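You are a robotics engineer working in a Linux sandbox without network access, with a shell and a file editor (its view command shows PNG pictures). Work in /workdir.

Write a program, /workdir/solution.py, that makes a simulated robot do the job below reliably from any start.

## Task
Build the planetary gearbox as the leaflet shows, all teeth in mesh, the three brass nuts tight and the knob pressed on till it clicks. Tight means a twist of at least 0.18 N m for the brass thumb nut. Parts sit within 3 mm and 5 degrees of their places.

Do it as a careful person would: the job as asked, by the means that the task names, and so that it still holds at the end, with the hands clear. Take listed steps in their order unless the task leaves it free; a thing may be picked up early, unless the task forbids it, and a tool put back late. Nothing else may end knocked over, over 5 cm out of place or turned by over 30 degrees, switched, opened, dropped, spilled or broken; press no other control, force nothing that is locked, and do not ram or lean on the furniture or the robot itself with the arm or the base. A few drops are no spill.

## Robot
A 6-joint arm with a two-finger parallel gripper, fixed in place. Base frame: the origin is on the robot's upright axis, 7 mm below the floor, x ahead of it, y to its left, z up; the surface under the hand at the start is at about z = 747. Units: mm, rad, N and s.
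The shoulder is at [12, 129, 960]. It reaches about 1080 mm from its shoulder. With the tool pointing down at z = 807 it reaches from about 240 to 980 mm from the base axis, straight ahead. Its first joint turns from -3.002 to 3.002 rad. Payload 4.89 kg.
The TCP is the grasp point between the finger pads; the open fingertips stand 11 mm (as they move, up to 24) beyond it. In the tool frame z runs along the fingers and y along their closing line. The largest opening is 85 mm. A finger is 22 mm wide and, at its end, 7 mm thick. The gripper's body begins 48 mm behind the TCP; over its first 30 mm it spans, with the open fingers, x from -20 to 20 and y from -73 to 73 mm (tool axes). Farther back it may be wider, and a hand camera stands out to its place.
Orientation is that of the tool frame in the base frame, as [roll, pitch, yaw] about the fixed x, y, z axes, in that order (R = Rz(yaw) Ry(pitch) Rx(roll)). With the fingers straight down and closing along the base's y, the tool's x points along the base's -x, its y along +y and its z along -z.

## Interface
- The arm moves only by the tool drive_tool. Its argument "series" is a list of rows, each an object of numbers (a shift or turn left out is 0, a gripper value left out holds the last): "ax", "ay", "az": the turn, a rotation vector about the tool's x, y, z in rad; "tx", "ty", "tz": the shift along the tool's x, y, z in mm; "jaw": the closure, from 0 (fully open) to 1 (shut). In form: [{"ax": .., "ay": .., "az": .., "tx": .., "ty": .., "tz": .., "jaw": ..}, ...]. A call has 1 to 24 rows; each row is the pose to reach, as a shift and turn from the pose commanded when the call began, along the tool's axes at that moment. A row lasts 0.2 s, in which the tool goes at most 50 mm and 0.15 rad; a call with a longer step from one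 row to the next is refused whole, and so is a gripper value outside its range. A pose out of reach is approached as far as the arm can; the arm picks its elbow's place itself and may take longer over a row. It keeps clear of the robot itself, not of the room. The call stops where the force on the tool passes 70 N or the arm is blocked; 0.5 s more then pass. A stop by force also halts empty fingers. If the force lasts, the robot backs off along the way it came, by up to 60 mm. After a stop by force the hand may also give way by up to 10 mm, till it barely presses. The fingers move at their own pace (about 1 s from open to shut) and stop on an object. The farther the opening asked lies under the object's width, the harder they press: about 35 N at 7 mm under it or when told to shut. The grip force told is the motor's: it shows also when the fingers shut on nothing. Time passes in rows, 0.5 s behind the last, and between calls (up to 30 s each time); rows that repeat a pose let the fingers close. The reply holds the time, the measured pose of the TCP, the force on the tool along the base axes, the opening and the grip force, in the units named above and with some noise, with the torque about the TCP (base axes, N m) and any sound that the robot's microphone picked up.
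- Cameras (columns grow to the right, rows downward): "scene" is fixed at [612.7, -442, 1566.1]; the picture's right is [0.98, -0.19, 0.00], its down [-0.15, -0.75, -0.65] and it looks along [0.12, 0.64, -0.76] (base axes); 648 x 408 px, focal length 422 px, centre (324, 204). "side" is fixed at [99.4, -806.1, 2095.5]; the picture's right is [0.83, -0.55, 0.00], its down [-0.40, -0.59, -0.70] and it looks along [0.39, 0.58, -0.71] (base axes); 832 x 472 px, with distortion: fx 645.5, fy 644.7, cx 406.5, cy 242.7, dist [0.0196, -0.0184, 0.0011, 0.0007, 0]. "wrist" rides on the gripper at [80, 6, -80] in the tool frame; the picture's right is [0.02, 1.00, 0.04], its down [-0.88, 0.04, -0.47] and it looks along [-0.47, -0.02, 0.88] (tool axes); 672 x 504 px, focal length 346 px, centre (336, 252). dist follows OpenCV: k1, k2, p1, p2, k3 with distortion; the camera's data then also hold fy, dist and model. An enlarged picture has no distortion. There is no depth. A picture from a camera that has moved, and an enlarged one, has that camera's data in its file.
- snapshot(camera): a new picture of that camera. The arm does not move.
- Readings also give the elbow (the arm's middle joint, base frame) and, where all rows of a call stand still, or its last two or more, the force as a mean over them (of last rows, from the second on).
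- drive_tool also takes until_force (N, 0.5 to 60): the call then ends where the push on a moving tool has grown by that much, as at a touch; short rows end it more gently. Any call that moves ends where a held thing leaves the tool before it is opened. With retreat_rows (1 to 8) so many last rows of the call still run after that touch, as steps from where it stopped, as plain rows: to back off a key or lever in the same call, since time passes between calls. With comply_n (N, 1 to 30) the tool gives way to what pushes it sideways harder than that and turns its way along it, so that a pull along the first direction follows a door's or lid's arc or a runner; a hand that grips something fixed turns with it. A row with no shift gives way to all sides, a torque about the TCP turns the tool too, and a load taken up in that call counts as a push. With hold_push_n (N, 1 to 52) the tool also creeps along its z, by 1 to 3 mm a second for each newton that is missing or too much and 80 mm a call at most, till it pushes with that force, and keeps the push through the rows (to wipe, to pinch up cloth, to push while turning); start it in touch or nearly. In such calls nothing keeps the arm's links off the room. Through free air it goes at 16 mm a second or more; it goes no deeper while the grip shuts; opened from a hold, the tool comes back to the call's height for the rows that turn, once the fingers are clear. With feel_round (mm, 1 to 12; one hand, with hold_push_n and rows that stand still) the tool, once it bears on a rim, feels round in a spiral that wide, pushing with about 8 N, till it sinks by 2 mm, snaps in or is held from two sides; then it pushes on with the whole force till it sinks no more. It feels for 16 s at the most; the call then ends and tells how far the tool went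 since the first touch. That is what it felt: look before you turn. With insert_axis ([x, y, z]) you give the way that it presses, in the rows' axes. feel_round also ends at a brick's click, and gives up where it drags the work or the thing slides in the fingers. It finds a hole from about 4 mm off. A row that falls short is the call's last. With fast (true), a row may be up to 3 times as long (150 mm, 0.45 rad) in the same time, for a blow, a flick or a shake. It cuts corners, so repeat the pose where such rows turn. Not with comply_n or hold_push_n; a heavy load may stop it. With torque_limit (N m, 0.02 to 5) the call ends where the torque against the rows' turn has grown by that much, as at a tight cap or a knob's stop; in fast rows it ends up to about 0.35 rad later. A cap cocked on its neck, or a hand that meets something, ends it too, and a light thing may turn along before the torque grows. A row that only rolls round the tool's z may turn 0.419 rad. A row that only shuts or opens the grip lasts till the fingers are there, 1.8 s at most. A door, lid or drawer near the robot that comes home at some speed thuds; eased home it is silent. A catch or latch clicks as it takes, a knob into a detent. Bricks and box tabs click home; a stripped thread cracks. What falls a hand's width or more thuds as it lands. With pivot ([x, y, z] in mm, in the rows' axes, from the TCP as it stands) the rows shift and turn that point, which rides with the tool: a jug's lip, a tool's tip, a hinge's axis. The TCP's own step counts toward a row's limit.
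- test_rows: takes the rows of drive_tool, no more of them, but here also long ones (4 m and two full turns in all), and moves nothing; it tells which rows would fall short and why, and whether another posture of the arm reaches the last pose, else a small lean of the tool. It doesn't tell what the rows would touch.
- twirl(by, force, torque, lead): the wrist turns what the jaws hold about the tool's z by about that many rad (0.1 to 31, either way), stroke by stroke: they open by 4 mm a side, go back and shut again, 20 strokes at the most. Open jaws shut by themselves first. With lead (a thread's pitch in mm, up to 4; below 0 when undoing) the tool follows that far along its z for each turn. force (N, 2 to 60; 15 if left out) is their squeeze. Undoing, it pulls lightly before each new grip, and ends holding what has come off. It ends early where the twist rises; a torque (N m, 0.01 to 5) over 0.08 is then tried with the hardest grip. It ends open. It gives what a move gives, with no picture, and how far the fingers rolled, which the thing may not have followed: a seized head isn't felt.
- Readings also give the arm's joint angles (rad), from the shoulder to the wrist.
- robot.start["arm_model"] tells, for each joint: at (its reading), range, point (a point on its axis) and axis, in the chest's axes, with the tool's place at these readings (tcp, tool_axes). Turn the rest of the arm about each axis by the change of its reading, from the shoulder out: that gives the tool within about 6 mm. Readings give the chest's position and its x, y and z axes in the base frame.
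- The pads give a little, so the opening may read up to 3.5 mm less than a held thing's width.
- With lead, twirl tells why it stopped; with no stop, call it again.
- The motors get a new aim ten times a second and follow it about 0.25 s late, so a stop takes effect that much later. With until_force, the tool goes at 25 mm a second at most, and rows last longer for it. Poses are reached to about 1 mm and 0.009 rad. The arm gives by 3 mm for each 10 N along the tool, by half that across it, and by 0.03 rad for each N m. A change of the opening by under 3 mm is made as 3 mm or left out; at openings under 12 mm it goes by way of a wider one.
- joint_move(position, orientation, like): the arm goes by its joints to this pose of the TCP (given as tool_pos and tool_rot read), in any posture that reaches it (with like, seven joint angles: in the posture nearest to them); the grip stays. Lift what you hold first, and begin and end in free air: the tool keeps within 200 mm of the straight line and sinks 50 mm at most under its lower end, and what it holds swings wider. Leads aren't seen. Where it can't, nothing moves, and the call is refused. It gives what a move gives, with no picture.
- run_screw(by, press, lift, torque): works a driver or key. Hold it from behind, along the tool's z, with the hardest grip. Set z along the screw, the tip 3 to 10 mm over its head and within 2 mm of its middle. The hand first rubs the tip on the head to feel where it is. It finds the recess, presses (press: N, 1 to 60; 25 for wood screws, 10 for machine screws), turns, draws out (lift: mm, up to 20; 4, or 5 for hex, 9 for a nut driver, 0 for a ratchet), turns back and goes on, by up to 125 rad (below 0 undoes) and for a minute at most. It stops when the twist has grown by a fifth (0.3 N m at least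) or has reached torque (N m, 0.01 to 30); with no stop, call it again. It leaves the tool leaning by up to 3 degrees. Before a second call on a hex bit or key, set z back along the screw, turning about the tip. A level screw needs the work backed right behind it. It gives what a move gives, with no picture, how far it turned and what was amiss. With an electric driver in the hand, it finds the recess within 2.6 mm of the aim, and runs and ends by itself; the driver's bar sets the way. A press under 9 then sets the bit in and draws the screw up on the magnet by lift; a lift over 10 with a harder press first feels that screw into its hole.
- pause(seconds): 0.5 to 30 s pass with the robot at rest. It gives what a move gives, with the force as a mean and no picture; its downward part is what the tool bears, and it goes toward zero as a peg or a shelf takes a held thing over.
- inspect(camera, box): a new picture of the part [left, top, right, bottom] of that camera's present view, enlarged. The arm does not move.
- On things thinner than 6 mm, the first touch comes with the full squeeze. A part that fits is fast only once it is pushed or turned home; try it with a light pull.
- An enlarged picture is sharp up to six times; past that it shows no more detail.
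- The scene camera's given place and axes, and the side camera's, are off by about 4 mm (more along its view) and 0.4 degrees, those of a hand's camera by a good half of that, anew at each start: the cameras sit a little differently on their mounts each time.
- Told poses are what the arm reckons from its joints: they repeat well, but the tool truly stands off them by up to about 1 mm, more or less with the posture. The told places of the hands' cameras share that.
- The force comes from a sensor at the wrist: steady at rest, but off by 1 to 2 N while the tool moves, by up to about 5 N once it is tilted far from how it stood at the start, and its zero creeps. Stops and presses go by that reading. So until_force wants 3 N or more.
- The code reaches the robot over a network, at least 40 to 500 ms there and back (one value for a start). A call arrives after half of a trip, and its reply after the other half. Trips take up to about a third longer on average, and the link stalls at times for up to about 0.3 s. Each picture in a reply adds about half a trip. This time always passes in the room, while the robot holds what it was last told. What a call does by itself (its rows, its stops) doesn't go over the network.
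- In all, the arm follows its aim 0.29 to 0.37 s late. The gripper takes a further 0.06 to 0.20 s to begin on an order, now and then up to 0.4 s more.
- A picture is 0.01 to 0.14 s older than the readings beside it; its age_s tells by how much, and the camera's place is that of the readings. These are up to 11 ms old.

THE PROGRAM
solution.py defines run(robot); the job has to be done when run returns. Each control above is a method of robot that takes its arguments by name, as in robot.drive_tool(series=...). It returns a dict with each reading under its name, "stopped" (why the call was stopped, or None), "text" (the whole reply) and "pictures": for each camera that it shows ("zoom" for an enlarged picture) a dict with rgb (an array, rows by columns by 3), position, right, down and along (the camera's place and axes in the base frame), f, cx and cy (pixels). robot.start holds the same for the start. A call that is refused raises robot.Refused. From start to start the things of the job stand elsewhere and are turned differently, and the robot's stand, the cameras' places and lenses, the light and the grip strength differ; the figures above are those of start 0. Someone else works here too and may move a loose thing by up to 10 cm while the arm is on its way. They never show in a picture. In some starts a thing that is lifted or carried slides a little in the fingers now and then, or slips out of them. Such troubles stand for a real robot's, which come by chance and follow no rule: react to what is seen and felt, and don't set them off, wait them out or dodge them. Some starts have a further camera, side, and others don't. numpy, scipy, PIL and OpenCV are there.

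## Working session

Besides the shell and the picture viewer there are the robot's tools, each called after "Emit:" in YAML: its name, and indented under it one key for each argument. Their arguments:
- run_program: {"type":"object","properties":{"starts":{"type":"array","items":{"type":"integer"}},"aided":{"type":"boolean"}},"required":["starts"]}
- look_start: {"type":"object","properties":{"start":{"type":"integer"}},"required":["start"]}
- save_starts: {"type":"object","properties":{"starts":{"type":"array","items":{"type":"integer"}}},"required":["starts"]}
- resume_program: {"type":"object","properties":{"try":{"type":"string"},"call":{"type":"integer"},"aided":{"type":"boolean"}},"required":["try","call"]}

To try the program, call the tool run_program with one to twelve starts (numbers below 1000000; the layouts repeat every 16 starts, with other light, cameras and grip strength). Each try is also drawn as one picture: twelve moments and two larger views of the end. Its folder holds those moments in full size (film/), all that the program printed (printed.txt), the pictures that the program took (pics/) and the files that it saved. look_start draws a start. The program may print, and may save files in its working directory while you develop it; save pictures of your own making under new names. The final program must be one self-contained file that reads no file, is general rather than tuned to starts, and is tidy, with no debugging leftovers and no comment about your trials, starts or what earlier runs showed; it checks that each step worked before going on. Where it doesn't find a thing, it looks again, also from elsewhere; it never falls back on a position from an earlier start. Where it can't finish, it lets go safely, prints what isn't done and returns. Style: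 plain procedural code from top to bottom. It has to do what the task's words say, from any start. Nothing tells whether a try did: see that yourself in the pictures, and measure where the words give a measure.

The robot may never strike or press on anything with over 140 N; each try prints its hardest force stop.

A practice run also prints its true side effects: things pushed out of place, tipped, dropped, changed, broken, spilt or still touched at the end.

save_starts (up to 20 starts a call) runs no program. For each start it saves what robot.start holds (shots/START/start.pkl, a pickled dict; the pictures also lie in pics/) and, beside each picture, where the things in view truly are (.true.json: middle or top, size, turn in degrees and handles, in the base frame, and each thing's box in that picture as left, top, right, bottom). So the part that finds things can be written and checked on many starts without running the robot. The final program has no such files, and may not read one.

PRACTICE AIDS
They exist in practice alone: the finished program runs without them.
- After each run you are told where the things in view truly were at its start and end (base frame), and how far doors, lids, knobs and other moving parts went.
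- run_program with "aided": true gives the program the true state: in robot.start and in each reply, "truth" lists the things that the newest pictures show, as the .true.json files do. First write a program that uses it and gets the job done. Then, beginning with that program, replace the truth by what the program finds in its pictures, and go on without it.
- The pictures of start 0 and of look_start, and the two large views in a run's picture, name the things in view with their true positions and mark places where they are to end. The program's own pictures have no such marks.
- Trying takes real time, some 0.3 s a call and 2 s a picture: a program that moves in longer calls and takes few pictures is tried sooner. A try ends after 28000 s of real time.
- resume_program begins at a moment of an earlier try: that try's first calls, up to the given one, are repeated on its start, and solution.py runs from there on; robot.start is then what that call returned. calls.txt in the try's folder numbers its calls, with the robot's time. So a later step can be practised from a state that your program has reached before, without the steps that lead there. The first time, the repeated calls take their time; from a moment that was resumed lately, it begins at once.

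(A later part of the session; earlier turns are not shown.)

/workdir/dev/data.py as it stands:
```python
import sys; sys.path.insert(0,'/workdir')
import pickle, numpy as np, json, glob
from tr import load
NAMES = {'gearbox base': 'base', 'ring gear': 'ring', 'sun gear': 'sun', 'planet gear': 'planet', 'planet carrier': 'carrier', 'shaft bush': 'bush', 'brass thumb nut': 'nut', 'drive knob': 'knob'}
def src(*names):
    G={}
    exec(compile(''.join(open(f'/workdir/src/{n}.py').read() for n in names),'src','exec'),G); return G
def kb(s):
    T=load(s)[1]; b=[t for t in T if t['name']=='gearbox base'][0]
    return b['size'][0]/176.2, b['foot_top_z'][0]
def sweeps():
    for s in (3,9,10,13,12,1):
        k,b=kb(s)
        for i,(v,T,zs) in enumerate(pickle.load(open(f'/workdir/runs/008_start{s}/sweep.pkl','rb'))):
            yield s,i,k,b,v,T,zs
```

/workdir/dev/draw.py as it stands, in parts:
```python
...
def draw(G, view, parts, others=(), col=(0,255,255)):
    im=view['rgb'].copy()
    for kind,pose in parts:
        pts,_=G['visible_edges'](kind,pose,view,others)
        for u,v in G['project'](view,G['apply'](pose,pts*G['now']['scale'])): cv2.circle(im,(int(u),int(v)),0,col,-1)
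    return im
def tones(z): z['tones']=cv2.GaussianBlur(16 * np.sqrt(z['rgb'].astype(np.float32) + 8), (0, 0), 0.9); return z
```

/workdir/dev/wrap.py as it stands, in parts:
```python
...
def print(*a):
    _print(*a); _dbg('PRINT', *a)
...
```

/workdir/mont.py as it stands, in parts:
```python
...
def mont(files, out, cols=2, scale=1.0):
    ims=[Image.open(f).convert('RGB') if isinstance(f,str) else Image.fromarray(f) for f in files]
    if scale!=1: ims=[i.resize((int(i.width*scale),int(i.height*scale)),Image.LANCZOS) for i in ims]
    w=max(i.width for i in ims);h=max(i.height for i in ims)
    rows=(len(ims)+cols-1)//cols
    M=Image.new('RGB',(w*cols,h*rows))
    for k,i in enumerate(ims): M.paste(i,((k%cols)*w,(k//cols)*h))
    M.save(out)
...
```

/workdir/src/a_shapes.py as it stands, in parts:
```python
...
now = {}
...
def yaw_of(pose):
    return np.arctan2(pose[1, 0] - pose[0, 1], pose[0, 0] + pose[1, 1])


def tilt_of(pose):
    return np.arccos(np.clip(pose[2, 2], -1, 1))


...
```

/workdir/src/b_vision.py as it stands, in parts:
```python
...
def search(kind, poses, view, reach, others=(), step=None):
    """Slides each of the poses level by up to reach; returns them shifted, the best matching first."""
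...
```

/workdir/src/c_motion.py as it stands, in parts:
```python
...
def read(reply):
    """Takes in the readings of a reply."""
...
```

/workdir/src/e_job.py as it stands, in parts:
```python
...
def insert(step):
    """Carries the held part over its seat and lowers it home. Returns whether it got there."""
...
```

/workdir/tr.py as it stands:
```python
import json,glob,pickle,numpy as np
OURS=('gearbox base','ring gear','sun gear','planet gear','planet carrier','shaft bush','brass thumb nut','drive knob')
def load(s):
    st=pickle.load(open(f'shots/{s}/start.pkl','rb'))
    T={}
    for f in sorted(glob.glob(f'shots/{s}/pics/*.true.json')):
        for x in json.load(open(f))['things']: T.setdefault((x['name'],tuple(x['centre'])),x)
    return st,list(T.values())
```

View /workdir/runs/009_start13/film.png

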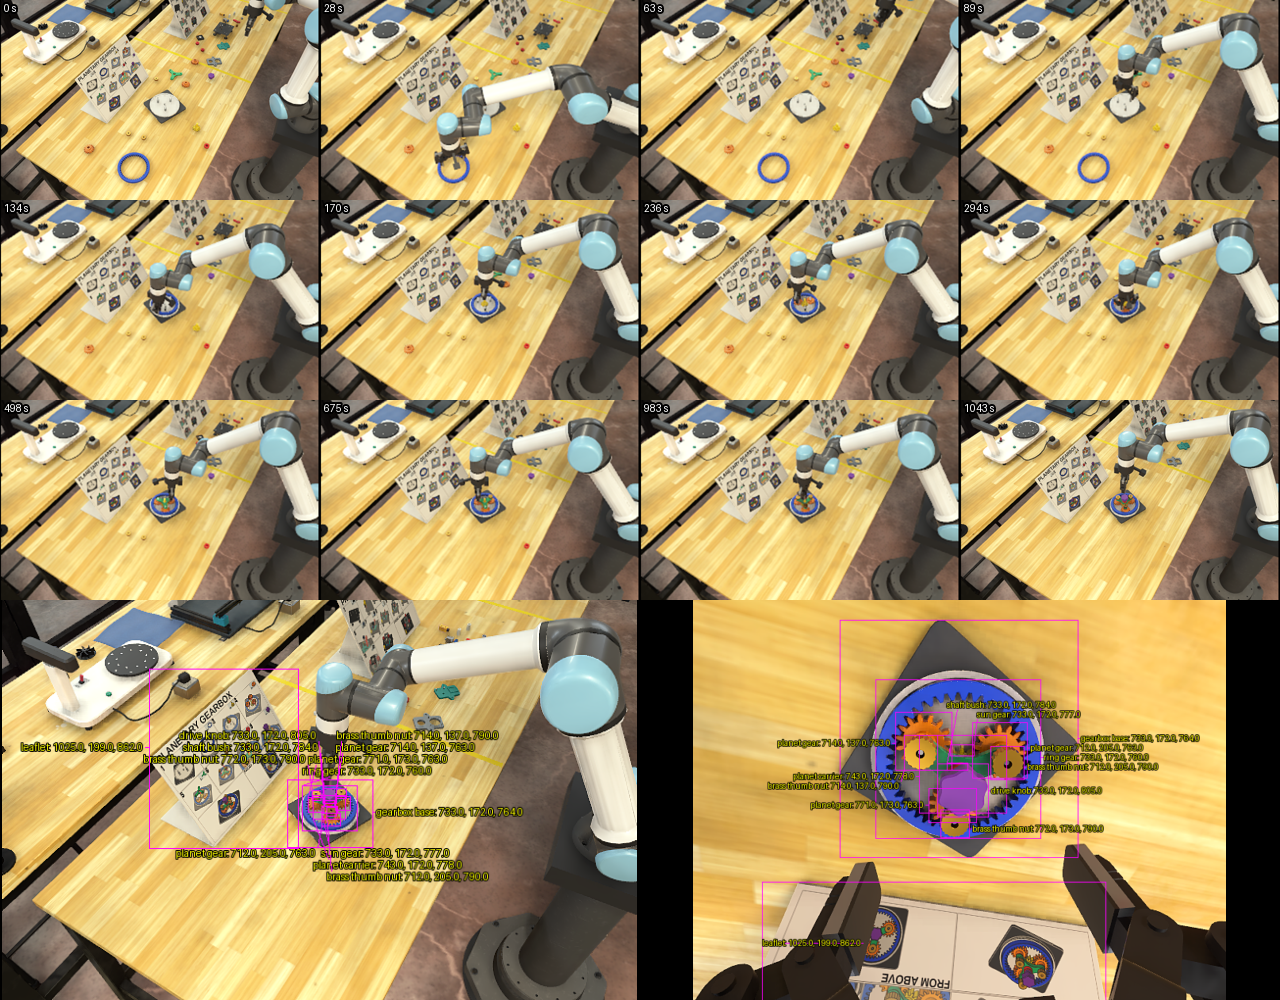

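```bash
cd /workdir; grep "^>\|^cpu" runs/009_start13/trace.txt | grep -v "recognise\|mount\|insert\|best_grip" | sed -f dev/short.sed | sed 's/array//g; s/np.float64//g' | cut -c1-130
```

```text
> #20 t39.8 calibrate (True,(0.9678),(734.43),([ 0.369,-1.206, 5.136]),([-0.   , 0.   ,-0.001]))
> #53 t83.2 find_missing ((),[])
> #62 t99.4 measure_base [732.58,171.72,734.17] yaw -117.86 tilt [0.0,0.0]
> #62 t99.4 get_bearings (True,None)
> #64 t105.0 find ('ring','[704.84,561.98,734.6] yaw -6.54 tilt [0.14,0.12]')
> #70 t115.0 pick ring [0.54,-66.14,-30.93] yaw -51.43 tilt [-0.06,0.05] op 15.6
> #71 t115.0 check_hold (True,'ring [0.5,-65.92,-31.15] yaw -51.36 tilt [-0.08,0.07] op 15.6')
> #74 t120.0 check_hold (True,'ring [0.52,-65.82,-31.47] yaw -51.38 tilt [-0.06,0.0] op 15.6')
> #82 t134.5 press (6,([-0.02, 0.22, 0.03]),False)
> #86 t139.4 check_work (True,'[0.1,0.07,0.45] yaw 60.29 tilt [-0.07,-0.04]')
> #88 t142.6 find ('sun','[523.42,231.62,734.52] yaw -50.29 tilt [-0.06,0.01]')
> #94 t153.2 pick sun [-0.13,-0.03,-48.15] yaw -74.92 tilt [0.22,0.02] op 11.5
> #95 t153.2 check_hold (True,'sun [-0.3,-0.08,-48.35] yaw -74.95 tilt [0.22,-0.01] op 11.5')
> #98 t156.8 check_hold (True,'sun [-0.15,0.04,-48.34] yaw -74.96 tilt [0.18,-0.02] op 11.5')
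> #103 t167.2 press (6,([0.02,0.01,0.26]),False)
> #108 t171.7 check_work (True,'[-0.13,0.38,0.08] yaw 59.59 tilt [-0.09,0.02]')
> #110 t175.5 find ('planet','[690.62,-29.96,734.77] yaw 9.46 tilt [0.07,0.08]')
> #116 t185.3 pick planet [-0.28,0.01,-37.34] yaw 14.65 tilt [0.33,0.09] op 21.1
> #117 t185.3 check_hold (True,'planet [-0.38,-0.2,-36.94] yaw 14.64 tilt [0.31,0.07] op 21.1')
> #120 t189.6 check_hold (True,'planet [-0.07,0.09,-37.34] yaw 12.03 tilt [0.24,0.02] op 21.1')
> #122 t196.5 press (6,([ 0.08,-0.14, 0.56]),False)
> #129 t203.5 check_work (True,'[0.2,0.11,0.42] yaw -168.03 tilt [-0.22,0.11]')
> #131 t208.8 find ('planet','[712.75,-234.41,734.59] yaw -3.69 tilt [0.18,0.09]')
> #137 t218.4 pick planet [-0.24,-0.18,-38.24] yaw 14.80 tilt [0.11,-0.28] op 21.1
> #138 t218.4 check_hold (True,'planet [-0.05,-0.07,-38.49] yaw 14.78 tilt [0.07,-0.3] op 21.1')
> #141 t223.7 check_hold (True,'planet [-0.04,-0.23,-38.68] yaw 14.80 tilt [0.07,-0.33] op 21.1')
> #146 t234.9 press (6,([-0.24,-0.22, 0.32]),False)
> #152 t239.6 check_work (True,'[-0.05,-0.25,0.59] yaw 24.15 tilt [0.04,0.06]')
> #154 t245.2 find ('planet','[945.9,572.43,734.84] yaw 10.61 tilt [0.16,0.13]')
> #160 t255.5 pick planet [-17.82,0.58,-34.55] yaw -14.93 tilt [36.93,-0.03] op 21.1
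> #161 t255.5 check_hold (True,'planet [-17.85,0.33,-34.63] yaw -14.71 tilt [36.89,-0.01] op 21.1')
> #165 t266.8 put_down [622.1 356.6 836.8]
> #166 t267.9 recover 
> #168 t270.5 find ('planet','[628.69,360.6,734.54] yaw 17.47 tilt [0.05,0.08]')
> #174 t280.2 pick planet [-0.16,0.23,-37.82] yaw -15.06 tilt [0.21,0.09] op 21.1
> #175 t280.2 check_hold (True,'planet [-0.22,-0.03,-37.94] yaw -15.11 tilt [0.2,0.11] op 21.1')
> #178 t285.0 check_hold (True,'planet [-0.08,-0.05,-37.65] yaw -14.94 tilt [0.05,0.11] op 21.1')
> #180 t292.1 press (6,([0.16,0.24,0.55]),False)
> #187 t299.7 check_work (True,'[0.02,0.23,0.49] yaw 167.72 tilt [-0.01,-0.19]')
> #189 t304.8 find ('carrier','[785.86,-77.54,733.11] yaw -28.45 tilt [-0.58,0.14]')
> #195 t316.4 pick carrier [-33.6,0.02,-26.36] yaw -0.14 tilt [0.46,-0.0] op 19.6
> #196 t316.4 check_hold (True,'carrier [-33.74,0.0,-26.3] yaw -0.21 tilt [0.48,0.07] op 19.6')
> #199 t320.6 check_hold (True,'carrier [-34.01,0.01,-26.12] yaw -0.16 tilt [0.66,0.09] op 19.6')
> #208 t336.7 press (6,([ 0.44,-0.13, 0.03]),False)
> #213 t342.9 check_work (True,'[0.22,0.57,-0.27] yaw 120.17 tilt [-0.01,-0.31]')
> #215 t347.7 find ('nut','[862.93,11.51,734.27] yaw -10.88 tilt [0.05,0.04]')
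> #221 t357.2 pick nut [0.62,-0.23,-30.32] yaw -15.07 tilt [-0.05,0.09] op 24.4
> #222 t357.2 check_hold (True,'nut [0.63,-0.1,-30.36] yaw -15.14 tilt [-0.05,0.09] op 24.4')
> #225 t360.9 check_hold (True,'nut [0.53,-0.16,-30.27] yaw -15.19 tilt [0.02,0.04] op 24.4')
> #228 t366.9 press (6,([-0.21, 0.06, 5.53]),False)
> #233 t523.2 tighten True
> #236 t527.4 check_work (True,'[0.05,-0.23,0.27] yaw 117.10 tilt [-0.08,0.23]')
> #238 t530.7 find ('nut','[738.06,401.97,734.3] yaw -6.24 tilt [-0.06,0.12]')
> #244 t540.1 pick nut [0.01,0.57,-30.27] yaw -29.96 tilt [0.05,0.02] op 24.0
> #245 t540.1 check_hold (True,'nut [0.06,0.37,-30.05] yaw -29.53 tilt [0.06,0.0] op 24.0')
> #249 t545.7 find_missing ((([755.6  ,283.7  ,734.427]),),[])
> #249 t545.7 recover 
> #255 t556.8 find ('nut','[750.84,338.74,739.09] yaw 12.67 tilt [41.52,8.88]')
> #261 t568.4 pick nut [-7.69,0.71,-23.67] yaw 0.16 tilt [42.69,-0.08] op 24.0
> #262 t568.4 check_hold (True,'nut [-6.44,0.08,-25.59] yaw 2.46 tilt [42.94,-0.61] op 24.0')
> #266 t579.3 put_down [618.8 309.1 836.3]
> #267 t580.4 recover 
> #269 t583.0 find ('nut','[625.88,312.67,734.38] yaw 31.00 tilt [-0.03,-0.01]')
> #275 t592.3 pick nut [0.41,0.03,-30.52] yaw -0.36 tilt [0.07,-0.22] op 24.4
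> #276 t592.3 check_hold (True,'nut [0.61,-0.11,-30.71] yaw -0.63 tilt [0.09,0.02] op 24.4')
> #279 t597.3 check_hold (True,'nut [0.22,0.05,-30.8] yaw -0.46 tilt [0.24,0.02] op 24.4')
> #284 t606.1 press (6,([0.07,0.18,5.4 ]),False)
> #289 t763.0 tighten True
> #292 t767.2 check_work (True,'[0.14,0.0,0.17] yaw 4.91 tilt [0.17,0.03]')
> #294 t770.3 find ('nut','[817.89,414.72,734.35] yaw -4.76 tilt [-0.03,0.13]')
> #300 t779.8 pick nut [0.44,0.15,-30.53] yaw -29.83 tilt [0.18,-0.0] op 24.4
> #301 t779.8 check_hold (True,'nut [0.49,0.14,-30.48] yaw -29.31 tilt [0.45,-0.18] op 24.4')
> #304 t784.9 check_hold (True,'nut [0.49,-0.07,-30.33] yaw -29.81 tilt [0.25,-0.11] op 24.4')
> #307 t791.0 press (6,([-0.14, 0.23, 5.87]),False)
> #319 t958.7 tighten True
> #322 t963.8 check_work (True,'[0.12,0.3,0.22] yaw -176.23 tilt [-0.1,-0.15]')
> #324 t967.0 find ('bush','[440.75,309.93,734.83] yaw -0.44 tilt [0.15,0.34]')
> #330 t976.3 pick bush [-4.2,-0.12,-31.77] yaw -45.62 tilt [-0.32,-0.11] op 25.2
> #331 t976.3 check_hold (True,'bush [-4.25,-0.05,-31.92] yaw -46.09 tilt [-0.38,-0.15] op 25.2')
> #334 t981.0 check_hold (True,'bush [-4.58,0.06,-31.82] yaw -46.86 tilt [-0.34,-0.1] op 24.8')
> #343 t996.8 press (6,([ 0.06,-0.05,-0.5 ]),False)
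> #347 t1001.4 check_work (True,'[0.08,0.02,0.15] yaw 74.59 tilt [0.0,0.01]')
> #349 t1005.2 find ('knob','[577.42,-149.05,734.32] yaw -0.28 tilt [-0.02,0.15]')
> #355 t1015.3 pick knob [-0.47,0.29,-35.41] yaw -0.06 tilt [0.43,-0.08] op 37.2
> #356 t1015.3 check_hold (True,'knob [-0.43,0.12,-35.51] yaw -0.08 tilt [0.45,-0.25] op 37.2')
> #359 t1020.2 check_hold (True,'knob [-0.42,-0.11,-35.35] yaw -0.25 tilt [0.51,-0.34] op 37.2')
> #366 t1032.1 press (6,([0.42,0.05,1.61]),False)
> #367 t1035.1 press (35,([-0.2 ,-0.1 , 0.31]),True)
> #371 t1039.4 check_work (True,'[0.27,0.0,0.65] yaw 60.43 tilt [-0.12,0.08]')
cpu 39.808201589 wall 1799158814.3215375 1256.922127008438
```

```bash
cd /workdir && mkdir -p old/v1 && cp src/*.py old/v1/ && cat > dev/summ.py <<'EOF'
import sys,re,glob,collections
for d in sorted(sum([glob.glob(f'/workdir/runs/{a}*') for a in sys.argv[1:]],[])):
    L=open(d+'/trace.txt').read().split('\n'); ev=[]; low=collections.defaultdict(list)
    for l in L:
        l=l.replace('np.float64','').replace('array','')
        w=l.split()
        if l.startswith('>'):
            n,name,rest=w[1],w[3],' '.join(w[4:]).replace(', ',',')
            if name=='calibrate': ev.append('cal'+rest[:58].replace('(','').replace(')',''))
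            elif name=='find_missing' and not rest.startswith('((),[])'): ev.append(f'{n} search{rest[rest.rfind("["):]}')
            elif name in('find','pick','best_grip') and rest=='None': ev.append(f'{n} {name} None')
            elif name in('check_hold','check_work') and rest.startswith('(False'): ev.append(f'{n} {name} F')
            elif name in('measure_base','tighten') and rest=='False': ev.append(f'{n} {name} F')
            elif name=='insert' and 'False' in rest: ev.append(f'{n} insert F')
            elif name=='put_down': ev.append(f'{n} put_down')
            elif name=='wiggle': ev.append(f'{n} wiggle{rest}')
            elif name=='press' and not rest.startswith('(6,'): ev.append(f'{n} press{rest}')
            elif name=='find':
                t=[float(x) for x in re.search(r'tilt \[(.*?)\]',rest).group(1).split(',')]
                if max(map(abs,t))>3 or 'FLIP' in rest: ev.append(f'{n} tilted{t}'+('FLIP' if 'FLIP' in rest else ''))
            elif name=='mount': ev.append('<'+rest.split("'")[1][:2]+('>' if 'True' in rest else ' FAILED>'))
        elif l.startswith('#'):
            if 'left the tool' in l: ev.append(f'{w[0]} DROP@{w[3]}')
            elif 'stopped' in l and 'as much as was asked' not in l and 'rose to the torque' not in l: ev.append(f'{w[0]} {w[3]} '+l[l.index('stopped'):][:90])
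            elif 'short' in l or 'reach' in l: ev.append(f'{w[0]} '+l[-150:])
            if 'heard' in l: ev.append(f'{w[0]} '+l[l.index('heard'):].split('|')[0].strip())
        elif l.startswith('  fit'):
            if w[2] in('check_base','pick','check_work','find'): low[w[2]].append((float(w[-1][2:]),w[1],w[0][3:]))
        elif l.startswith('cpu'): ev.append(f'cpu {float(w[1]):.0f} start {float(w[3])%1e5:.0f} wall {float(w[4]):.0f}')
    print(d.split('/')[-1],'; '.join(ev).replace('>; <',' '))
    print('    min',{k:min([x for x in v if x[1]!='sun'] or v) for k,v in low.items()})
EOF
python3 dev/summ.py 009
```

```text
009_start13 calTrue,0.9678,734.43,[ 0.369,-1.206,5.136],[-0. ,0. ; <ri su pl pl>; #165 put_down; <pl ca nu>; #246 DROP@travel<insert<_g; #246 insert F; #249 search[]); #255 tilted[41.52, 8.88]; #266 put_down; <nu nu bu>; #367 heard: snap; #367 press(35,([-0.2 ,-0.1 ,0.31]),True); <kn>; cpu 40 start 58814 wall 1257
    min {'find': (0.81, 'nut', '[212]'), 'pick': (0.81, 'nut', '[258]'), 'check_base': (0.75, 'base', '[188]'), 'check_work': (0.82, 'carrier', '[210]')}
```

Emit:
run_program:
  starts: [41,44,33,32,34,40]

```text
start 41: the program ran to its end; ended at 152 s after 80 calls; force stops 0; side effects: none; picture: runs/010_start41/film.png
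truly, at the start (base frame, mm): gearbox base middle [811.0, 17.0, 761.0], turned -85.0 degrees; ring gear middle [608.0, 188.0, 739.0], turned -46.0 degrees; sun gear middle [615.0, -67.0, 756.0], turned -91.0 degrees; planet gear middle [787.0, -143.0, 742.0], turned -15.0 degrees; planet gear middle [760.0, 373.0, 742.0], turned 98.0 degrees; planet gear middle [807.0, 171.0, 742.0], turned 166.0 degrees; planet carrier middle [776.0, -254.0, 736.0], turned -51.0 degrees; shaft bush middle [1015.0, 272.0, 739.0], turned 45.0 degrees; brass thumb nut middle [785.0, -314.0, 740.0], turned -169.0 degrees; brass thumb nut middle [837.0, 336.0, 740.0], turned 139.0 degrees; brass thumb nut middle [668.0, -238.0, 740.0], turned -7.0 degrees; drive knob middle [879.0, -121.0, 745.0], turned -51.0 degrees
truly, at the end (base frame, mm): gearbox base middle [811.0, 17.0, 761.0], turned -85.0 degrees; ring gear middle [608.0, 188.0, 739.0], turned -46.0 degrees; sun gear middle [615.0, -67.0, 756.0], turned -91.0 degrees; planet gear middle [787.0, -143.0, 742.0], turned -15.0 degrees; planet gear middle [760.0, 373.0, 742.0], turned 98.0 degrees; planet gear middle [807.0, 171.0, 742.0], turned 166.0 degrees; planet carrier middle [776.0, -254.0, 736.0], turned -51.0 degrees; shaft bush middle [1015.0, 272.0, 739.0], turned 45.0 degrees; brass thumb nut middle [785.0, -314.0, 740.0], turned -169.0 degrees; brass thumb nut middle [837.0, 336.0, 740.0], turned 139.0 degrees; brass thumb nut middle [668.0, -238.0, 740.0], turned -7.0 degrees; drive knob middle [879.0, -121.0, 745.0], turned -51.0 degrees
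Not done: ring, sun, planet 1, planet 2, planet 3, carrier, nut 1, nut 2, nut 3, bush, knob

start 44: the program ran to its end; ended at 581 s after 262 calls; force stops 0; side effects: none; picture: runs/010_start44/film.png
truly, at the start (base frame, mm): gearbox base middle [848.0, 64.0, 771.0], turned -156.0 degrees; ring gear middle [791.0, 302.0, 748.0], turned -12.0 degrees; sun gear middle [718.0, -52.0, 766.0], turned -171.0 degrees; planet gear middle [700.0, 464.0, 751.0], turned 56.0 degrees; planet gear middle [1074.0, 255.0, 751.0], turned -78.0 degrees; planet gear middle [1039.0, 313.0, 751.0], turned -107.0 degrees; planet carrier middle [602.0, 142.0, 744.0], turned 131.0 degrees; shaft bush middle [834.0, -244.0, 748.0], turned 74.0 degrees; brass thumb nut middle [598.0, -169.0, 748.0], turned 70.0 degrees; brass thumb nut middle [766.0, -90.0, 748.0], turned -7.0 degrees; brass thumb nut middle [925.0, -46.0, 748.0], turned 119.0 degrees; drive knob middle [825.0, 510.0, 754.0], turned 28.0 degrees
truly, at the end (base frame, mm): gearbox base middle [848.0, 63.0, 771.0], turned -156.0 degrees; ring gear middle [848.0, 64.0, 766.0], turned -29.0 degrees; sun gear middle [848.0, 63.0, 784.0], turned -164.0 degrees; planet gear middle [807.0, 68.0, 770.0], turned -36.0 degrees; planet gear middle [865.0, 25.0, 770.0], turned -130.0 degrees; planet gear middle [873.0, 97.0, 770.0], turned -83.0 degrees; planet carrier middle [853.0, 54.0, 786.0], turned -156.0 degrees; shaft bush middle [834.0, -244.0, 748.0], turned 74.0 degrees; brass thumb nut middle [598.0, -169.0, 748.0], turned 70.0 degrees; brass thumb nut middle [865.0, 25.0, 798.0], turned 142.0 degrees; brass thumb nut middle [925.0, -46.0, 748.0], turned 119.0 degrees; drive knob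 middle [825.0, 510.0, 754.0], turned 28.0 degrees; leaflet middle [1095.0, -3.0, 865.0], turned -93.0 degrees
Not done: nut 1, nut 2, nut 3, bush, knob

start 33: the program ran to its end; ended at 130 s after 69 calls; force stops 0; side effects: none; picture: runs/010_start33/film.png
truly, at the start (base frame, mm): gearbox base middle [812.0, 226.0, 777.0], turned 11.0 degrees; ring gear middle [742.0, 509.0, 753.0], turned -164.0 degrees; sun gear middle [951.0, 53.0, 772.0], turned -87.0 degrees; planet gear middle [635.0, 400.0, 757.0], turned -46.0 degrees; planet gear middle [928.0, 552.0, 757.0], turned -45.0 degrees; planet gear middle [645.0, -48.0, 757.0], turned 180.0 degrees; planet carrier middle [960.0, -116.0, 749.0], turned 17.0 degrees; shaft bush middle [823.0, 649.0, 753.0], turned -8.0 degrees; brass thumb nut middle [862.0, 13.0, 753.0], turned 26.0 degrees; brass thumb nut middle [827.0, -84.0, 753.0], turned 166.0 degrees; brass thumb nut middle [634.0, 529.0, 753.0], turned -141.0 degrees; drive knob middle [578.0, 298.0, 759.0], turned 68.0 degrees; extruder cover middle [767.0, -265.0, 751.0], turned -69.0 degrees; extruder body middle [779.0, -381.0, 753.0], turned -54.0 degrees
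truly, at the end (base frame, mm): gearbox base middle [812.0, 226.0, 777.0], turned 11.0 degrees; ring gear middle [742.0, 509.0, 753.0], turned -164.0 degrees; sun gear middle [951.0, 53.0, 772.0], turned -87.0 degrees; planet gear middle [635.0, 400.0, 757.0], turned -46.0 degrees; planet gear middle [928.0, 552.0, 757.0], turned -45.0 degrees; planet gear middle [645.0, -48.0, 757.0], turned 180.0 degrees; planet carrier middle [960.0, -116.0, 749.0], turned 17.0 degrees; shaft bush middle [823.0, 649.0, 753.0], turned -8.0 degrees; brass thumb nut middle [862.0, 13.0, 753.0], turned 26.0 degrees; brass thumb nut middle [827.0, -84.0, 753.0], turned 166.0 degrees; brass thumb nut middle [634.0, 529.0, 753.0], turned -141.0 degrees; drive knob middle [578.0, 298.0, 759.0], turned 68.0 degrees
Not done: ring, sun, planet 1, planet 2, planet 3, carrier, nut 1, nut 2, nut 3, bush, knob

start 32: the program ran to its end; ended at 1169 s after 364 calls; force stops 0; side effects: none; picture: runs/010_start32/film.png
truly, at the start (base frame, mm): gearbox base middle [782.0, 184.0, 775.0], turned -166.0 degrees; ring gear middle [716.0, 368.0, 754.0], turned -80.0 degrees; sun gear middle [867.0, -109.0, 771.0], turned 48.0 degrees; planet gear middle [900.0, 481.0, 757.0], turned 95.0 degrees; planet gear middle [601.0, 541.0, 757.0], turned 101.0 degrees; planet gear middle [778.0, 509.0, 757.0], turned 169.0 degrees; planet carrier middle [900.0, 30.0, 751.0], turned 165.0 degrees; shaft bush middle [718.0, -134.0, 754.0], turned 102.0 degrees; brass thumb nut middle [775.0, 581.0, 754.0], turned 39.0 degrees; brass thumb nut middle [663.0, 91.0, 754.0], turned -145.0 degrees; brass thumb nut middle [867.0, -185.0, 754.0], turned 35.0 degrees; drive knob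 middle [707.0, 0.0, 760.0], turned 141.0 degrees
truly, at the end (base frame, mm): gearbox base middle [782.0, 184.0, 775.0], turned -166.0 degrees; ring gear middle [782.0, 184.0, 771.0], turned -93.0 degrees; sun gear middle [782.0, 184.0, 788.0], turned 76.0 degrees; planet gear middle [792.0, 147.0, 774.0], turned -4.0 degrees; planet gear middle [745.0, 194.0, 774.0], turned 44.0 degrees; planet gear middle [809.0, 210.0, 774.0], turned -173.0 degrees; planet carrier middle [784.0, 174.0, 789.0], turned -166.0 degrees; shaft bush middle [782.0, 184.0, 794.0], turned 144.0 degrees; brass thumb nut middle [745.0, 194.0, 800.0], turned 161.0 degrees; brass thumb nut middle [791.0, 147.0, 800.0], turned -40.0 degrees; brass thumb nut middle [809.0, 211.0, 800.0], turned -146.0 degrees; drive knob middle [782.0, 184.0, 815.0], turned 136.0 degrees; leaflet middle [1104.0, 212.0, 872.0], turned -77.0 degrees
The gearbox is built: teeth in mesh, nuts tight, knob clicked on.

start 34: the program ran to its end; ended at 861 s after 344 calls; force stops 0; side effects: none; picture: runs/010_start34/film.png
truly, at the start (base frame, mm): gearbox base middle [771.0, 107.0, 774.0], turned -82.0 degrees; ring gear middle [803.0, 325.0, 753.0], turned -76.0 degrees; sun gear middle [661.0, -236.0, 770.0], turned -159.0 degrees; planet gear middle [498.0, -25.0, 757.0], turned -81.0 degrees; planet gear middle [654.0, 383.0, 757.0], turned -10.0 degrees; planet gear middle [858.0, -260.0, 757.0], turned -114.0 degrees; planet carrier middle [779.0, -111.0, 750.0], turned 100.0 degrees; shaft bush middle [573.0, -31.0, 753.0], turned 117.0 degrees; brass thumb nut middle [473.0, 289.0, 754.0], turned 16.0 degrees; brass thumb nut middle [647.0, 94.0, 754.0], turned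 176.0 degrees; brass thumb nut middle [645.0, 296.0, 754.0], turned 96.0 degrees; drive knob middle [960.0, 382.0, 759.0], turned -137.0 degrees
truly, at the end (base frame, mm): gearbox base middle [770.0, 110.0, 774.0], turned -82.0 degrees; ring gear middle [770.0, 110.0, 770.0], turned -100.0 degrees; sun gear middle [770.0, 110.0, 787.0], turned -128.0 degrees; planet gear middle [808.0, 115.0, 774.0], turned -53.0 degrees; planet gear middle [746.0, 140.0, 774.0], turned -100.0 degrees; planet gear middle [755.0, 74.0, 774.0], turned -29.0 degrees; planet carrier middle [765.0, 101.0, 788.0], turned 158.0 degrees; shaft bush middle [573.0, -31.0, 753.0], turned 117.0 degrees; brass thumb nut middle [473.0, 289.0, 754.0], turned 16.0 degrees; brass thumb nut middle [808.0, 115.0, 800.0], turned -45.0 degrees; brass thumb nut middle [746.0, 140.0, 800.0], turned -163.0 degrees; drive knob middle [960.0, 382.0, 759.0], turned -137.0 degrees; leaflet middle [1153.0, -21.0, 889.0], turned -90.0 degrees
Not done: nut 3, bush, knob

start 40: the program ran to its end; ended at 919 s after 351 calls; force stops 0; side effects: none; picture: runs/010_start40/film.png
truly, at the start (base frame, mm): gearbox base middle [700.0, 155.0, 776.0], turned -1.0 degrees; ring gear middle [678.0, 347.0, 754.0], turned -24.0 degrees; sun gear middle [806.0, 26.0, 771.0], turned -11.0 degrees; planet gear middle [417.0, -26.0, 758.0], turned 80.0 degrees; planet gear middle [837.0, 451.0, 758.0], turned 70.0 degrees; planet gear middle [831.0, -276.0, 758.0], turned 97.0 degrees; planet carrier middle [603.0, 0.0, 751.0], turned -157.0 degrees; shaft bush middle [414.0, 337.0, 754.0], turned 61.0 degrees; brass thumb nut middle [567.0, -278.0, 755.0], turned -140.0 degrees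; brass thumb nut middle [732.0, -10.0, 755.0], turned 169.0 degrees; brass thumb nut middle [534.0, 123.0, 755.0], turned -93.0 degrees; drive knob middle [969.0, 360.0, 760.0], turned 117.0 degrees
truly, at the end (base frame, mm): gearbox base middle [700.0, 155.0, 776.0], turned -1.0 degrees; ring gear middle [700.0, 155.0, 772.0], turned -27.0 degrees; sun gear middle [700.0, 155.0, 789.0], turned -16.0 degrees; planet gear middle [665.0, 136.0, 775.0], turned 125.0 degrees; planet gear middle [701.0, 194.0, 775.0], turned 124.0 degrees; planet gear middle [734.0, 135.0, 775.0], turned 76.0 degrees; planet carrier middle [691.0, 150.0, 790.0], turned 119.0 degrees; shaft bush middle [700.0, 155.0, 795.0], turned -13.0 degrees; brass thumb nut middle [733.0, 135.0, 802.0], turned 166.0 degrees; brass thumb nut middle [701.0, 194.0, 802.0], turned 128.0 degrees; brass thumb nut middle [665.0, 136.0, 802.0], turned 156.0 degrees; drive knob middle [700.0, 155.0, 817.0], turned 165.0 degrees; leaflet middle [982.0, 43.0, 879.0], turned -84.0 degrees
The gearbox is built: teeth in mesh, nuts tight, knob clicked on.
```

```bash
cd /workdir; python3 dev/summ.py 010; for s in 41 33; do echo == $s; grep "measure_base" runs/010_start$s/trace.txt | grep fit | head -7 | sed -f dev/short.sed | cut -c1-170; done; for s in 44 34; do echo == $s; grep "twirl" runs/010_start$s/trace.txt | sed -f dev/short.sed | sed "s/{'by.*1.0}//" | cut -c1-330; done
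```

```text
010_start32 calTrue,0.9341,747.23,[-1.171,-1.157,3.237],[-0. ,0.0; <ri>; #79 pick None; #79 check_hold F; #87 search[]); <su>; #125 put_down; <pl pl pl>; #206 put_down; <ca nu nu nu>; #332 wiggle(0.8,([-0.08,-0.37,-0.84])); #333 press(14,([-0.18,-0.37,-0.84]),False); <bu>; #354 wiggle(0.8,([ 0.2 ,-0.03,1.51])); #355 press(14,([0.4 ,0.07,1.61]),False); #356 press(35,([0.2 ,0. ,1.51]),False); #357 heard: snap; #357 press(58,([ 1. ,0.1 ,-9.29]),True); <kn>; cpu 39 start 60587 wall 1410
    min {'find': (0.82, 'nut', '[249]'), 'pick': (0.84, 'knob', '[301]'), 'check_base': (0.76, 'base', '[207]'), 'check_work': (0.74, 'carrier', '[235]')}
010_start33 calFalse,1.0,742.0,[0.,0.,0.],[0.,0.,0.]; calFalse,1.0,742.0,[0.,0.,0.],[0.,0.,0.]; calFalse,1.0,742.0,[0.,0.,0.],[0.,0.,0.]; calFalse,1.0,742.0,[0.,0.,0.],[0.,0.,0.]; calFalse,1.0,742.0,[0.,0.,0.],[0.,0.,0.]; calFalse,1.0,742.0,[0.,0.,0.],[0.,0.,0.]; calFalse,1.0,742.0,[0.,0.,0.],[0.,0.,0.]; calFalse,1.0,742.0,[0.,0.,0.],[0.,0.,0.]; calFalse,1.0,742.0,[0.,0.,0.],[0.,0.,0.]; calFalse,1.0,742.0,[0.,0.,0.],[0.,0.,0.]; calFalse,1.0,742.0,[0.,0.,0.],[0.,0.,0.]; calFalse,1.0,742.0,[0.,0.,0.],[0.,0.,0.]; cpu 10 start 60567 wall 83
    min {}
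010_start34 calTrue,0.956,746.23,[-2.074,-0.579,0.669],[-0.001,0.; #52 search[]); <ri su pl pl pl>; #173 pick None; #173 check_hold F; <ca>; #211 wiggle(0.8,([-0.44,-0.97,7.51])); #212 press(14,([-0.44,-0.97,7.51]),False); #213 wiggle(1.6,([-0.04,-0.07,7.51])); #214 press(14,([-0.04,-0.07,7.51]),False); #222 wiggle(0.8,([ 1.27,0.21,11.69])); #223 press(14,([ 0.77,0.21,11.59]),False); #224 wiggle(1.6,([3.37,0.71,7.89])); #225 press(14,([3.17,0.61,7.89]),False); <nu nu>; #284 search[]); #298 search[]); #312 search[]); #327 search[]); #343 search[]); #343 find None; <nu FAILED>; cpu 81 start 60567 wall 1088
    min {'find': (0.01, 'nut', '[283]'), 'pick': (0.97, 'carrier', '[220]'), 'check_base': (0.75, 'base', '[184]'), 'check_work': (0.86, 'carrier', '[228]')}
010_start40 calTrue,0.966,746.83,[-0.118,-2.08 ,1.774],[-0.002,0.; #78 wiggle(0.8,([0.48,0.2 ,0.37])); #79 press(14,([0.48,0.1 ,0.37]),False); <ri su pl>; #144 wiggle(0.8,([0.01,0.1 ,0.67])); #145 press(14,([0.01,0.1 ,0.67]),False); <pl>; #173 wiggle(0.8,([ 0.22,-0.12,0.63])); #174 press(14,([ 0.22,-0.12,0.63]),False); <pl ca nu nu nu>; #307 wiggle(0.8,([-0.38,0.19,-0.36])); #308 press(14,([-0.38,0.29,-0.36]),False); <bu>; #326 put_down; #344 press(35,([0.5 ,0. ,1.77]),False); #345 heard: snap; #345 press(58,([ 0.5 ,-0.1 ,0.77]),True); <kn>; cpu 36 start 60587 wall 1234
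    min {'find': (0.72, 'carrier', '[196]'), 'pick': (0.86, 'knob', '[287]'), 'check_base': (0.76, 'base', '[291]'), 'check_work': (0.85, 'carrier', '[208]')}
010_start41 calFalse,1.0,742.0,[0.,0.,0.],[0.,0.,0.]; calFalse,1.0,742.0,[0.,0.,0.],[0.,0.,0.]; calFalse,1.0,742.0,[0.,0.,0.],[0.,0.,0.]; calFalse,1.0,742.0,[0.,0.,0.],[0.,0.,0.]; calFalse,1.0,742.0,[0.,0.,0.],[0.,0.,0.]; calFalse,1.0,742.0,[0.,0.,0.],[0.,0.,0.]; calFalse,1.0,742.0,[0.,0.,0.],[0.,0.,0.]; calFalse,1.0,742.0,[0.,0.,0.],[0.,0.,0.]; calFalse,1.0,742.0,[0.,0.,0.],[0.,0.,0.]; calFalse,1.0,742.0,[0.,0.,0.],[0.,0.,0.]; calFalse,1.0,742.0,[0.,0.,0.],[0.,0.,0.]; calFalse,1.0,742.0,[0.,0.,0.],[0.,0.,0.]; calFalse,1.0,742.0,[0.,0.,0.],[0.,0.,0.]; calFalse,1.0,742.0,[0.,0.,0.],[0.,0.,0.]; calFalse,1.0,742.0,[0.,0.,0.],[0.,0.,0.]; cpu 11 start 60567 wall 96
    min {}
010_start44 calTrue,1.0313,741.3,[-1.317,-0.299,-2.13 ],[0.002,0.; #60 search[]); <ri su>; #129 put_down; #146 wiggle(0.8,([0.01,0.18,0.38])); #147 press(14,([ 0.51,-0.02,-2.62]),False); <pl>; #167 put_down; #184 wiggle(0.8,([0.23,0.48,0.32])); #185 press(14,([ 0.33,0.28,-2.68]),False); <pl pl ca>; #258 _g<mount<_g stopped: it turns too hard, or the strokes slip, at about 0.25 N m; #258 tighten F; <nu FAILED>; cpu 34 start 60567 wall 646
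    min {'find': (0.7, 'nut', '[214]'), 'pick': (0.91, 'planet', '[138]'), 'check_base': (0.77, 'base', '[190]'), 'check_work': (0.86, 'carrier', '[212]')}
== 41
== 33
== 44
#256 t449.6 twirl _g<mount<_g [864.6,25.3,825.6] F[0.1,0.7,-0.1] M[-0.1,0.01,0.0] op38.4 g0.0   | fingers rolled: 18.151 | strokes: 7
#257 t512.7 twirl _g<mount<_g [865.2,25.5,823.2] F[-0.2,1.0,-0.7] M[-0.13,-0.03,0.0] op38.4 g0.0   | fingers rolled: 15.708 | strokes: 6
#258 t575.9 twirl _g<mount<_g [865.2,25.4,823.0] F[-0.1,0.7,-0.4] M[-0.11,-0.02,-0.01] op38.8 g0.1   | fingers rolled: 6.301 | strokes: 7 | stopped: it turns too hard,or the strokes slip,at about 0.25 N m
== 34
#237 t424.6 twirl _g<mount<_g [807.7,115.8,828.1] F[-0.5,-0.3,0.5] M[0.05,-0.06,0.0] op34.6 g0.0   | fingers rolled: 18.85 | strokes: 7
#238 t487.8 twirl _g<mount<_g [808.2,115.7,826.4] F[0.1,0.1,0.3] M[-0.03,0.01,-0.01] op35.3 g0.2   | fingers rolled: 15.708 | strokes: 6
#239 t534.7 twirl _g<mount<_g [807.5,114.9,825.8] F[0.2,0.0,0.3] M[-0.01,0.01,0.0] op34.6 g0.0   | fingers rolled: 6.789 | strokes: 5 | stopped: the twist at the wrist rose to the torque asked for
#264 t631.4 twirl _g<mount<_g [746.2,140.0,828.2] F[-0.4,-0.3,0.0] M[0.05,-0.06,0.0] op34.6 g0.4   | fingers rolled: 18.151 | strokes: 7
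#265 t695.9 twirl _g<mount<_g [745.4,139.5,827.3] F[-0.1,-0.5,0.2] M[0.06,-0.03,0.0] op34.6 g0.0   | fingers rolled: 15.708 | strokes: 6
#266 t745.1 twirl _g<mount<_g [745.8,140.2,827.1] F[-0.3,-0.3,0.4] M[0.03,-0.05,0.0] op34.6 g0.2   | fingers rolled: 7.592 | strokes: 5 | stopped: the twist at the wrist rose to the torque asked for
```

```bash
cd /workdir && cat > dev/t.sh <<'EOF'
#!/bin/bash
# t.sh run from to [width]
awk -v a=$2 -v b=$3 '/^#/{n=substr($1,2)+0} /^> #/{n=substr($2,2)+0} n>=a&&n<=b' /workdir/runs/$1/trace.txt | sed -f /workdir/dev/short.sed | sed 's/array//g; s/np.float64//g; s/<_g//g; s/ drive / /; s/ M\[[^]]*\]//' | cut -c1-${4:-160}
EOF
chmod +x dev/t.sh; cat > dev/log.py <<'EOF'
import sys; sys.path.insert(0,'/workdir/dev')
from data import *; from draw import *; from mont import mont
import types
G=src('a_shapes','b_vision','c_motion','d_find','e_job'); globals().update({k:v for k,v in G.items() if not k.startswith('__')})
np.set_printoptions(suppress=True,precision=2,linewidth=200)
def ps(p): return f"{p[:3, 3].round(2).tolist()} yaw {np.degrees(yaw_of(p)):.1f} tilt {np.degrees(tilt_of(p)):.1f}"
class Log:
    def __init__(s,run):
        s.run=run; s.L=pickle.load(open(f'/workdir/runs/{run}/log.pkl','rb')); s.V={e[1]['n']:e[1] for e in s.L if e[0]=='view'}
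    def view(s,n):
        v=s.V[n]
        return tones(dict(v,rgb=cv2.imdecode(v['png'],1)))
    def state(s,call):
        fs=[(int(f.split('now_')[1].split('_')[0]),f) for f in glob.glob(f'/workdir/runs/{s.run}/now_*')]
        now.update(pickle.load(open(max([x for x in fs if x[0]<=call] or [min(fs)])[1],'rb')))
    def show(s,*idx,cols=3,scale=.7):
        ims=[]
        for i in idx:
            e=s.L[i]; now['scale']=e[9]
            oth=e[6].get('others',e[5][1] if len(e[5])>1 else ())
            ims+=[draw(G,s.view(n),[(e[1],e[7])],oth) for n in e[3]]
        mont(ims,'/workdir/tmp/m.png',cols,scale)
    def pics(s,*ns,cols=3,scale=.7): mont([s.view(n)['rgb'] for n in ns],'/workdir/tmp/m.png',cols,scale)
EOF
dev/t.sh 010_start33 0 12 | head -14;  dev/t.sh 010_start41 0 8 | head -12; dev/t.sh 010_start32 74 90 | grep -v "recognise \["
```

```text
#1 t3.4 travel<viewpoints<get_bearings [618.6,28.2,1092.4] F[0.4,0.0,0.5] op0.0 g32.4  
#3 t7.0 travel<viewpoints<get_bearings [498.5,-239.5,1091.9] F[-0.1,0.5,0.8] op0.0 g33.4  
#5 t10.4 travel<viewpoints<get_bearings [733.5,-412.7,1091.5] F[-0.5,0.0,0.3] op0.0 g33.5  
#7 t14.9 travel<viewpoints<get_bearings [848.7,39.9,1092.3] F[-0.1,-0.2,0.7] op0.0 g33.3  
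#9 t19.4 travel<viewpoints<get_bearings [687.9,478.3,1092.3] F[-0.5,0.2,0.6] op0.0 g33.3  
#11 t24.1 travel<calibrate [727.9,499.7,882.7] F[0.0,0.1,0.4] op84.8 g0.1  
  fit[6] ring calibrate [12] [738.9,508.74,742.95] yaw -1.55 tilt [0.03,0.0] d [-0.52,0.12,0.95] m=0.34
  fit[7] ring calibrate [12] [739.18,509.0,742.19] yaw -1.54 tilt [0.01,-0.1] d [0.28,0.26,-0.76] m=0.37
> #12 t24.1 calibrate (False,1.0,742.0,([0.,0.,0.]),([0.,0.,0.]))
#1 t3.2 travel<viewpoints<get_bearings [619.3,28.5,1091.6] F[-0.2,-0.4,0.1] op0.0 g31.3  
#3 t8.5 travel<calibrate [593.6,176.6,880.8] F[-0.1,0.0,0.4] op85.2 g0.0  
  fit[2] ring calibrate [4] [612.54,189.2,738.84] yaw -2.92 tilt [-0.06,-0.03] d [1.71,0.25,-3.16] m=0.42
  fit[3] ring calibrate [4] [612.51,189.12,739.14] yaw -2.92 tilt [0.06,-0.0] d [-0.03,-0.08,0.31] m=0.44
> #4 t8.5 calibrate (False,1.0,742.0,([0.,0.,0.]),([0.,0.,0.]))
#5 t11.8 travel<hover<get_bearings [608.3,181.5,1041.8] F[-0.1,-0.5,0.0] op85.2 g0.0  
#7 t14.8 travel<calibrate [593.3,182.2,881.4] F[0.0,-0.1,0.5] op85.2 g0.0  
  fit[6] ring calibrate [8] [612.51,189.12,739.12] yaw -2.97 tilt [-0.07,0.0] d [1.37,0.39,-2.88] m=0.42
  fit[7] ring calibrate [8] [612.55,189.12,739.17] yaw -2.95 tilt [0.0,0.0] d [0.04,-0.0,0.05] m=0.43
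> #8 t14.8 calibrate (False,1.0,742.0,([0.,0.,0.]),([0.,0.,0.]))
#74 t129.7 travel<hover<check_work [782.6,184.5,856.7] F[-0.1,1.0,0.7] op84.8 g0.1  
  fit[109] ring check_work [75] [781.63,183.84,764.2] yaw -15.75 tilt [0.02,0.01] d [-0.34,-0.79,0.44] m=0.90
> #75 t129.7 check_work (True,'[0.68,-0.53,0.44] yaw 59.85 tilt [-0.0,0.02]')
SNAP 75 ring0
> #75 t129.7 mount ((('ring',0),),True,None)
#76 t133.6 travel<hover<find [868.5,-108.1,861.2] F[0.0,0.3,0.3] op84.8 g0.0  
  fit[111] sun find [77] [867.5,-109.53,746.68] yaw -12.13 tilt [-0.03,0.0] d [0.17,0.01,-0.04] m=0.79
  fit[112] sun find [77] [867.51,-109.53,746.67] yaw -42.13 tilt [-0.07,-0.03] d [0.19,0.01,-0.05] m=0.75
  fit[113] sun find [77] [867.5,-109.53,746.68] yaw -12.14 tilt [-0.03,0.01] d [0.17,0.01,-0.03] m=0.79
> #77 t133.6 find ('sun','[867.5,-109.53,746.68] yaw -12.14 tilt [-0.03,0.01]')
> #77 t133.6 best_grip (False,'swivel 0.08 lean 0 spare 109')
#78 t137.2 travel<pick [869.6,-109.1,822.0] F[0.0,0.0,0.8] op20.4 g0.1  
  fit[115] sun pick [79] [867.66,-109.81,746.7] yaw -11.32 tilt [-0.04,0.01] d [0.17,-0.28,0.02] m=0.03
> #79 t137.2 pick None
> #79 t137.2 check_hold (False,None)
#80 t139.1 go<withdraw<recover [869.7,-108.9,844.0] F[-0.1,0.4,-0.7] op20.4 g0.0  
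> #80 t139.1 recover 
#81 t140.9 travel<hover<find [869.5,-109.1,861.1] F[0.3,-0.1,0.0] op85.2 g0.1  
  fit[117] sun find [82] [862.31,-116.99,746.65] yaw -55.96 tilt [-0.04,0.01] d [0.06,0.24,-0.03] m=0.03
  fit[118] sun find [82] [862.13,-116.89,746.7] yaw -55.13 tilt [-0.02,0.02] d [0.23,-0.0,0.02] m=0.02
  fit[119] sun find [82] [861.96,-116.44,746.66] yaw -29.46 tilt [-0.04,0.01] d [0.07,0.09,-0.02] m=0.03
#83 t145.1 travel<hover<find [869.6,-109.0,871.5] F[0.1,0.0,0.1] op85.2 g0.0  
  fit[121] sun find [82,84] [862.1,-116.41,746.61] yaw -29.82 tilt [-0.15,0.17] d [0.14,0.03,-0.05] m=0.02
> #84 t145.1 recognise ('sun',([ 867.,-110., 762.]),2,False)
#85 t151.2 travel<hover<viewpoints [869.9,-109.1,916.1] F[0.2,-0.3,0.2] op85.2 g0.1  
> #87 t151.2 recognise ('sun',([831.,-23.,762.]),1,'[834.86,-19.82,747.08] yaw -12.02 tilt [0.07,-0.22]')
> #87 t151.2 find_missing ((([ 867.485,-109.527, 761.671]),),[])
#88 t155.4 travel<hover<find [836.2,-19.6,861.2] F[0.2,-0.5,1.0] op85.2 g0.0  
  fit[141] sun find [89] [834.87,-19.57,746.82] yaw -12.07 tilt [-0.01,-0.06] d [0.01,-0.1,-0.26] m=0.79
  fit[142] sun find [89] [834.86,-19.55,746.84] yaw -42.03 tilt [0.01,-0.15] d [0.0,-0.09,-0.23] m=0.76
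  fit[143] sun find [89] [834.88,-19.57,746.79] yaw -12.06 tilt [-0.01,-0.06] d [0.03,-0.1,-0.29] m=0.80
> #89 t155.4 find ('sun','[834.88,-19.57,746.79] yaw -12.06 tilt [-0.01,-0.06]')
> #89 t155.4 best_grip (False,'swivel 0.08 lean 0 spare 149')
#90 t159.3 travel<pick [836.4,-18.8,822.4] F[-0.5,-0.2,1.3] op19.9 g0.1  
  fit[145] sun pick [91] [834.95,-19.24,746.63] yaw -12.06 tilt [-0.02,-0.05] d [0.07,0.33,-0.16] m=0.82
```

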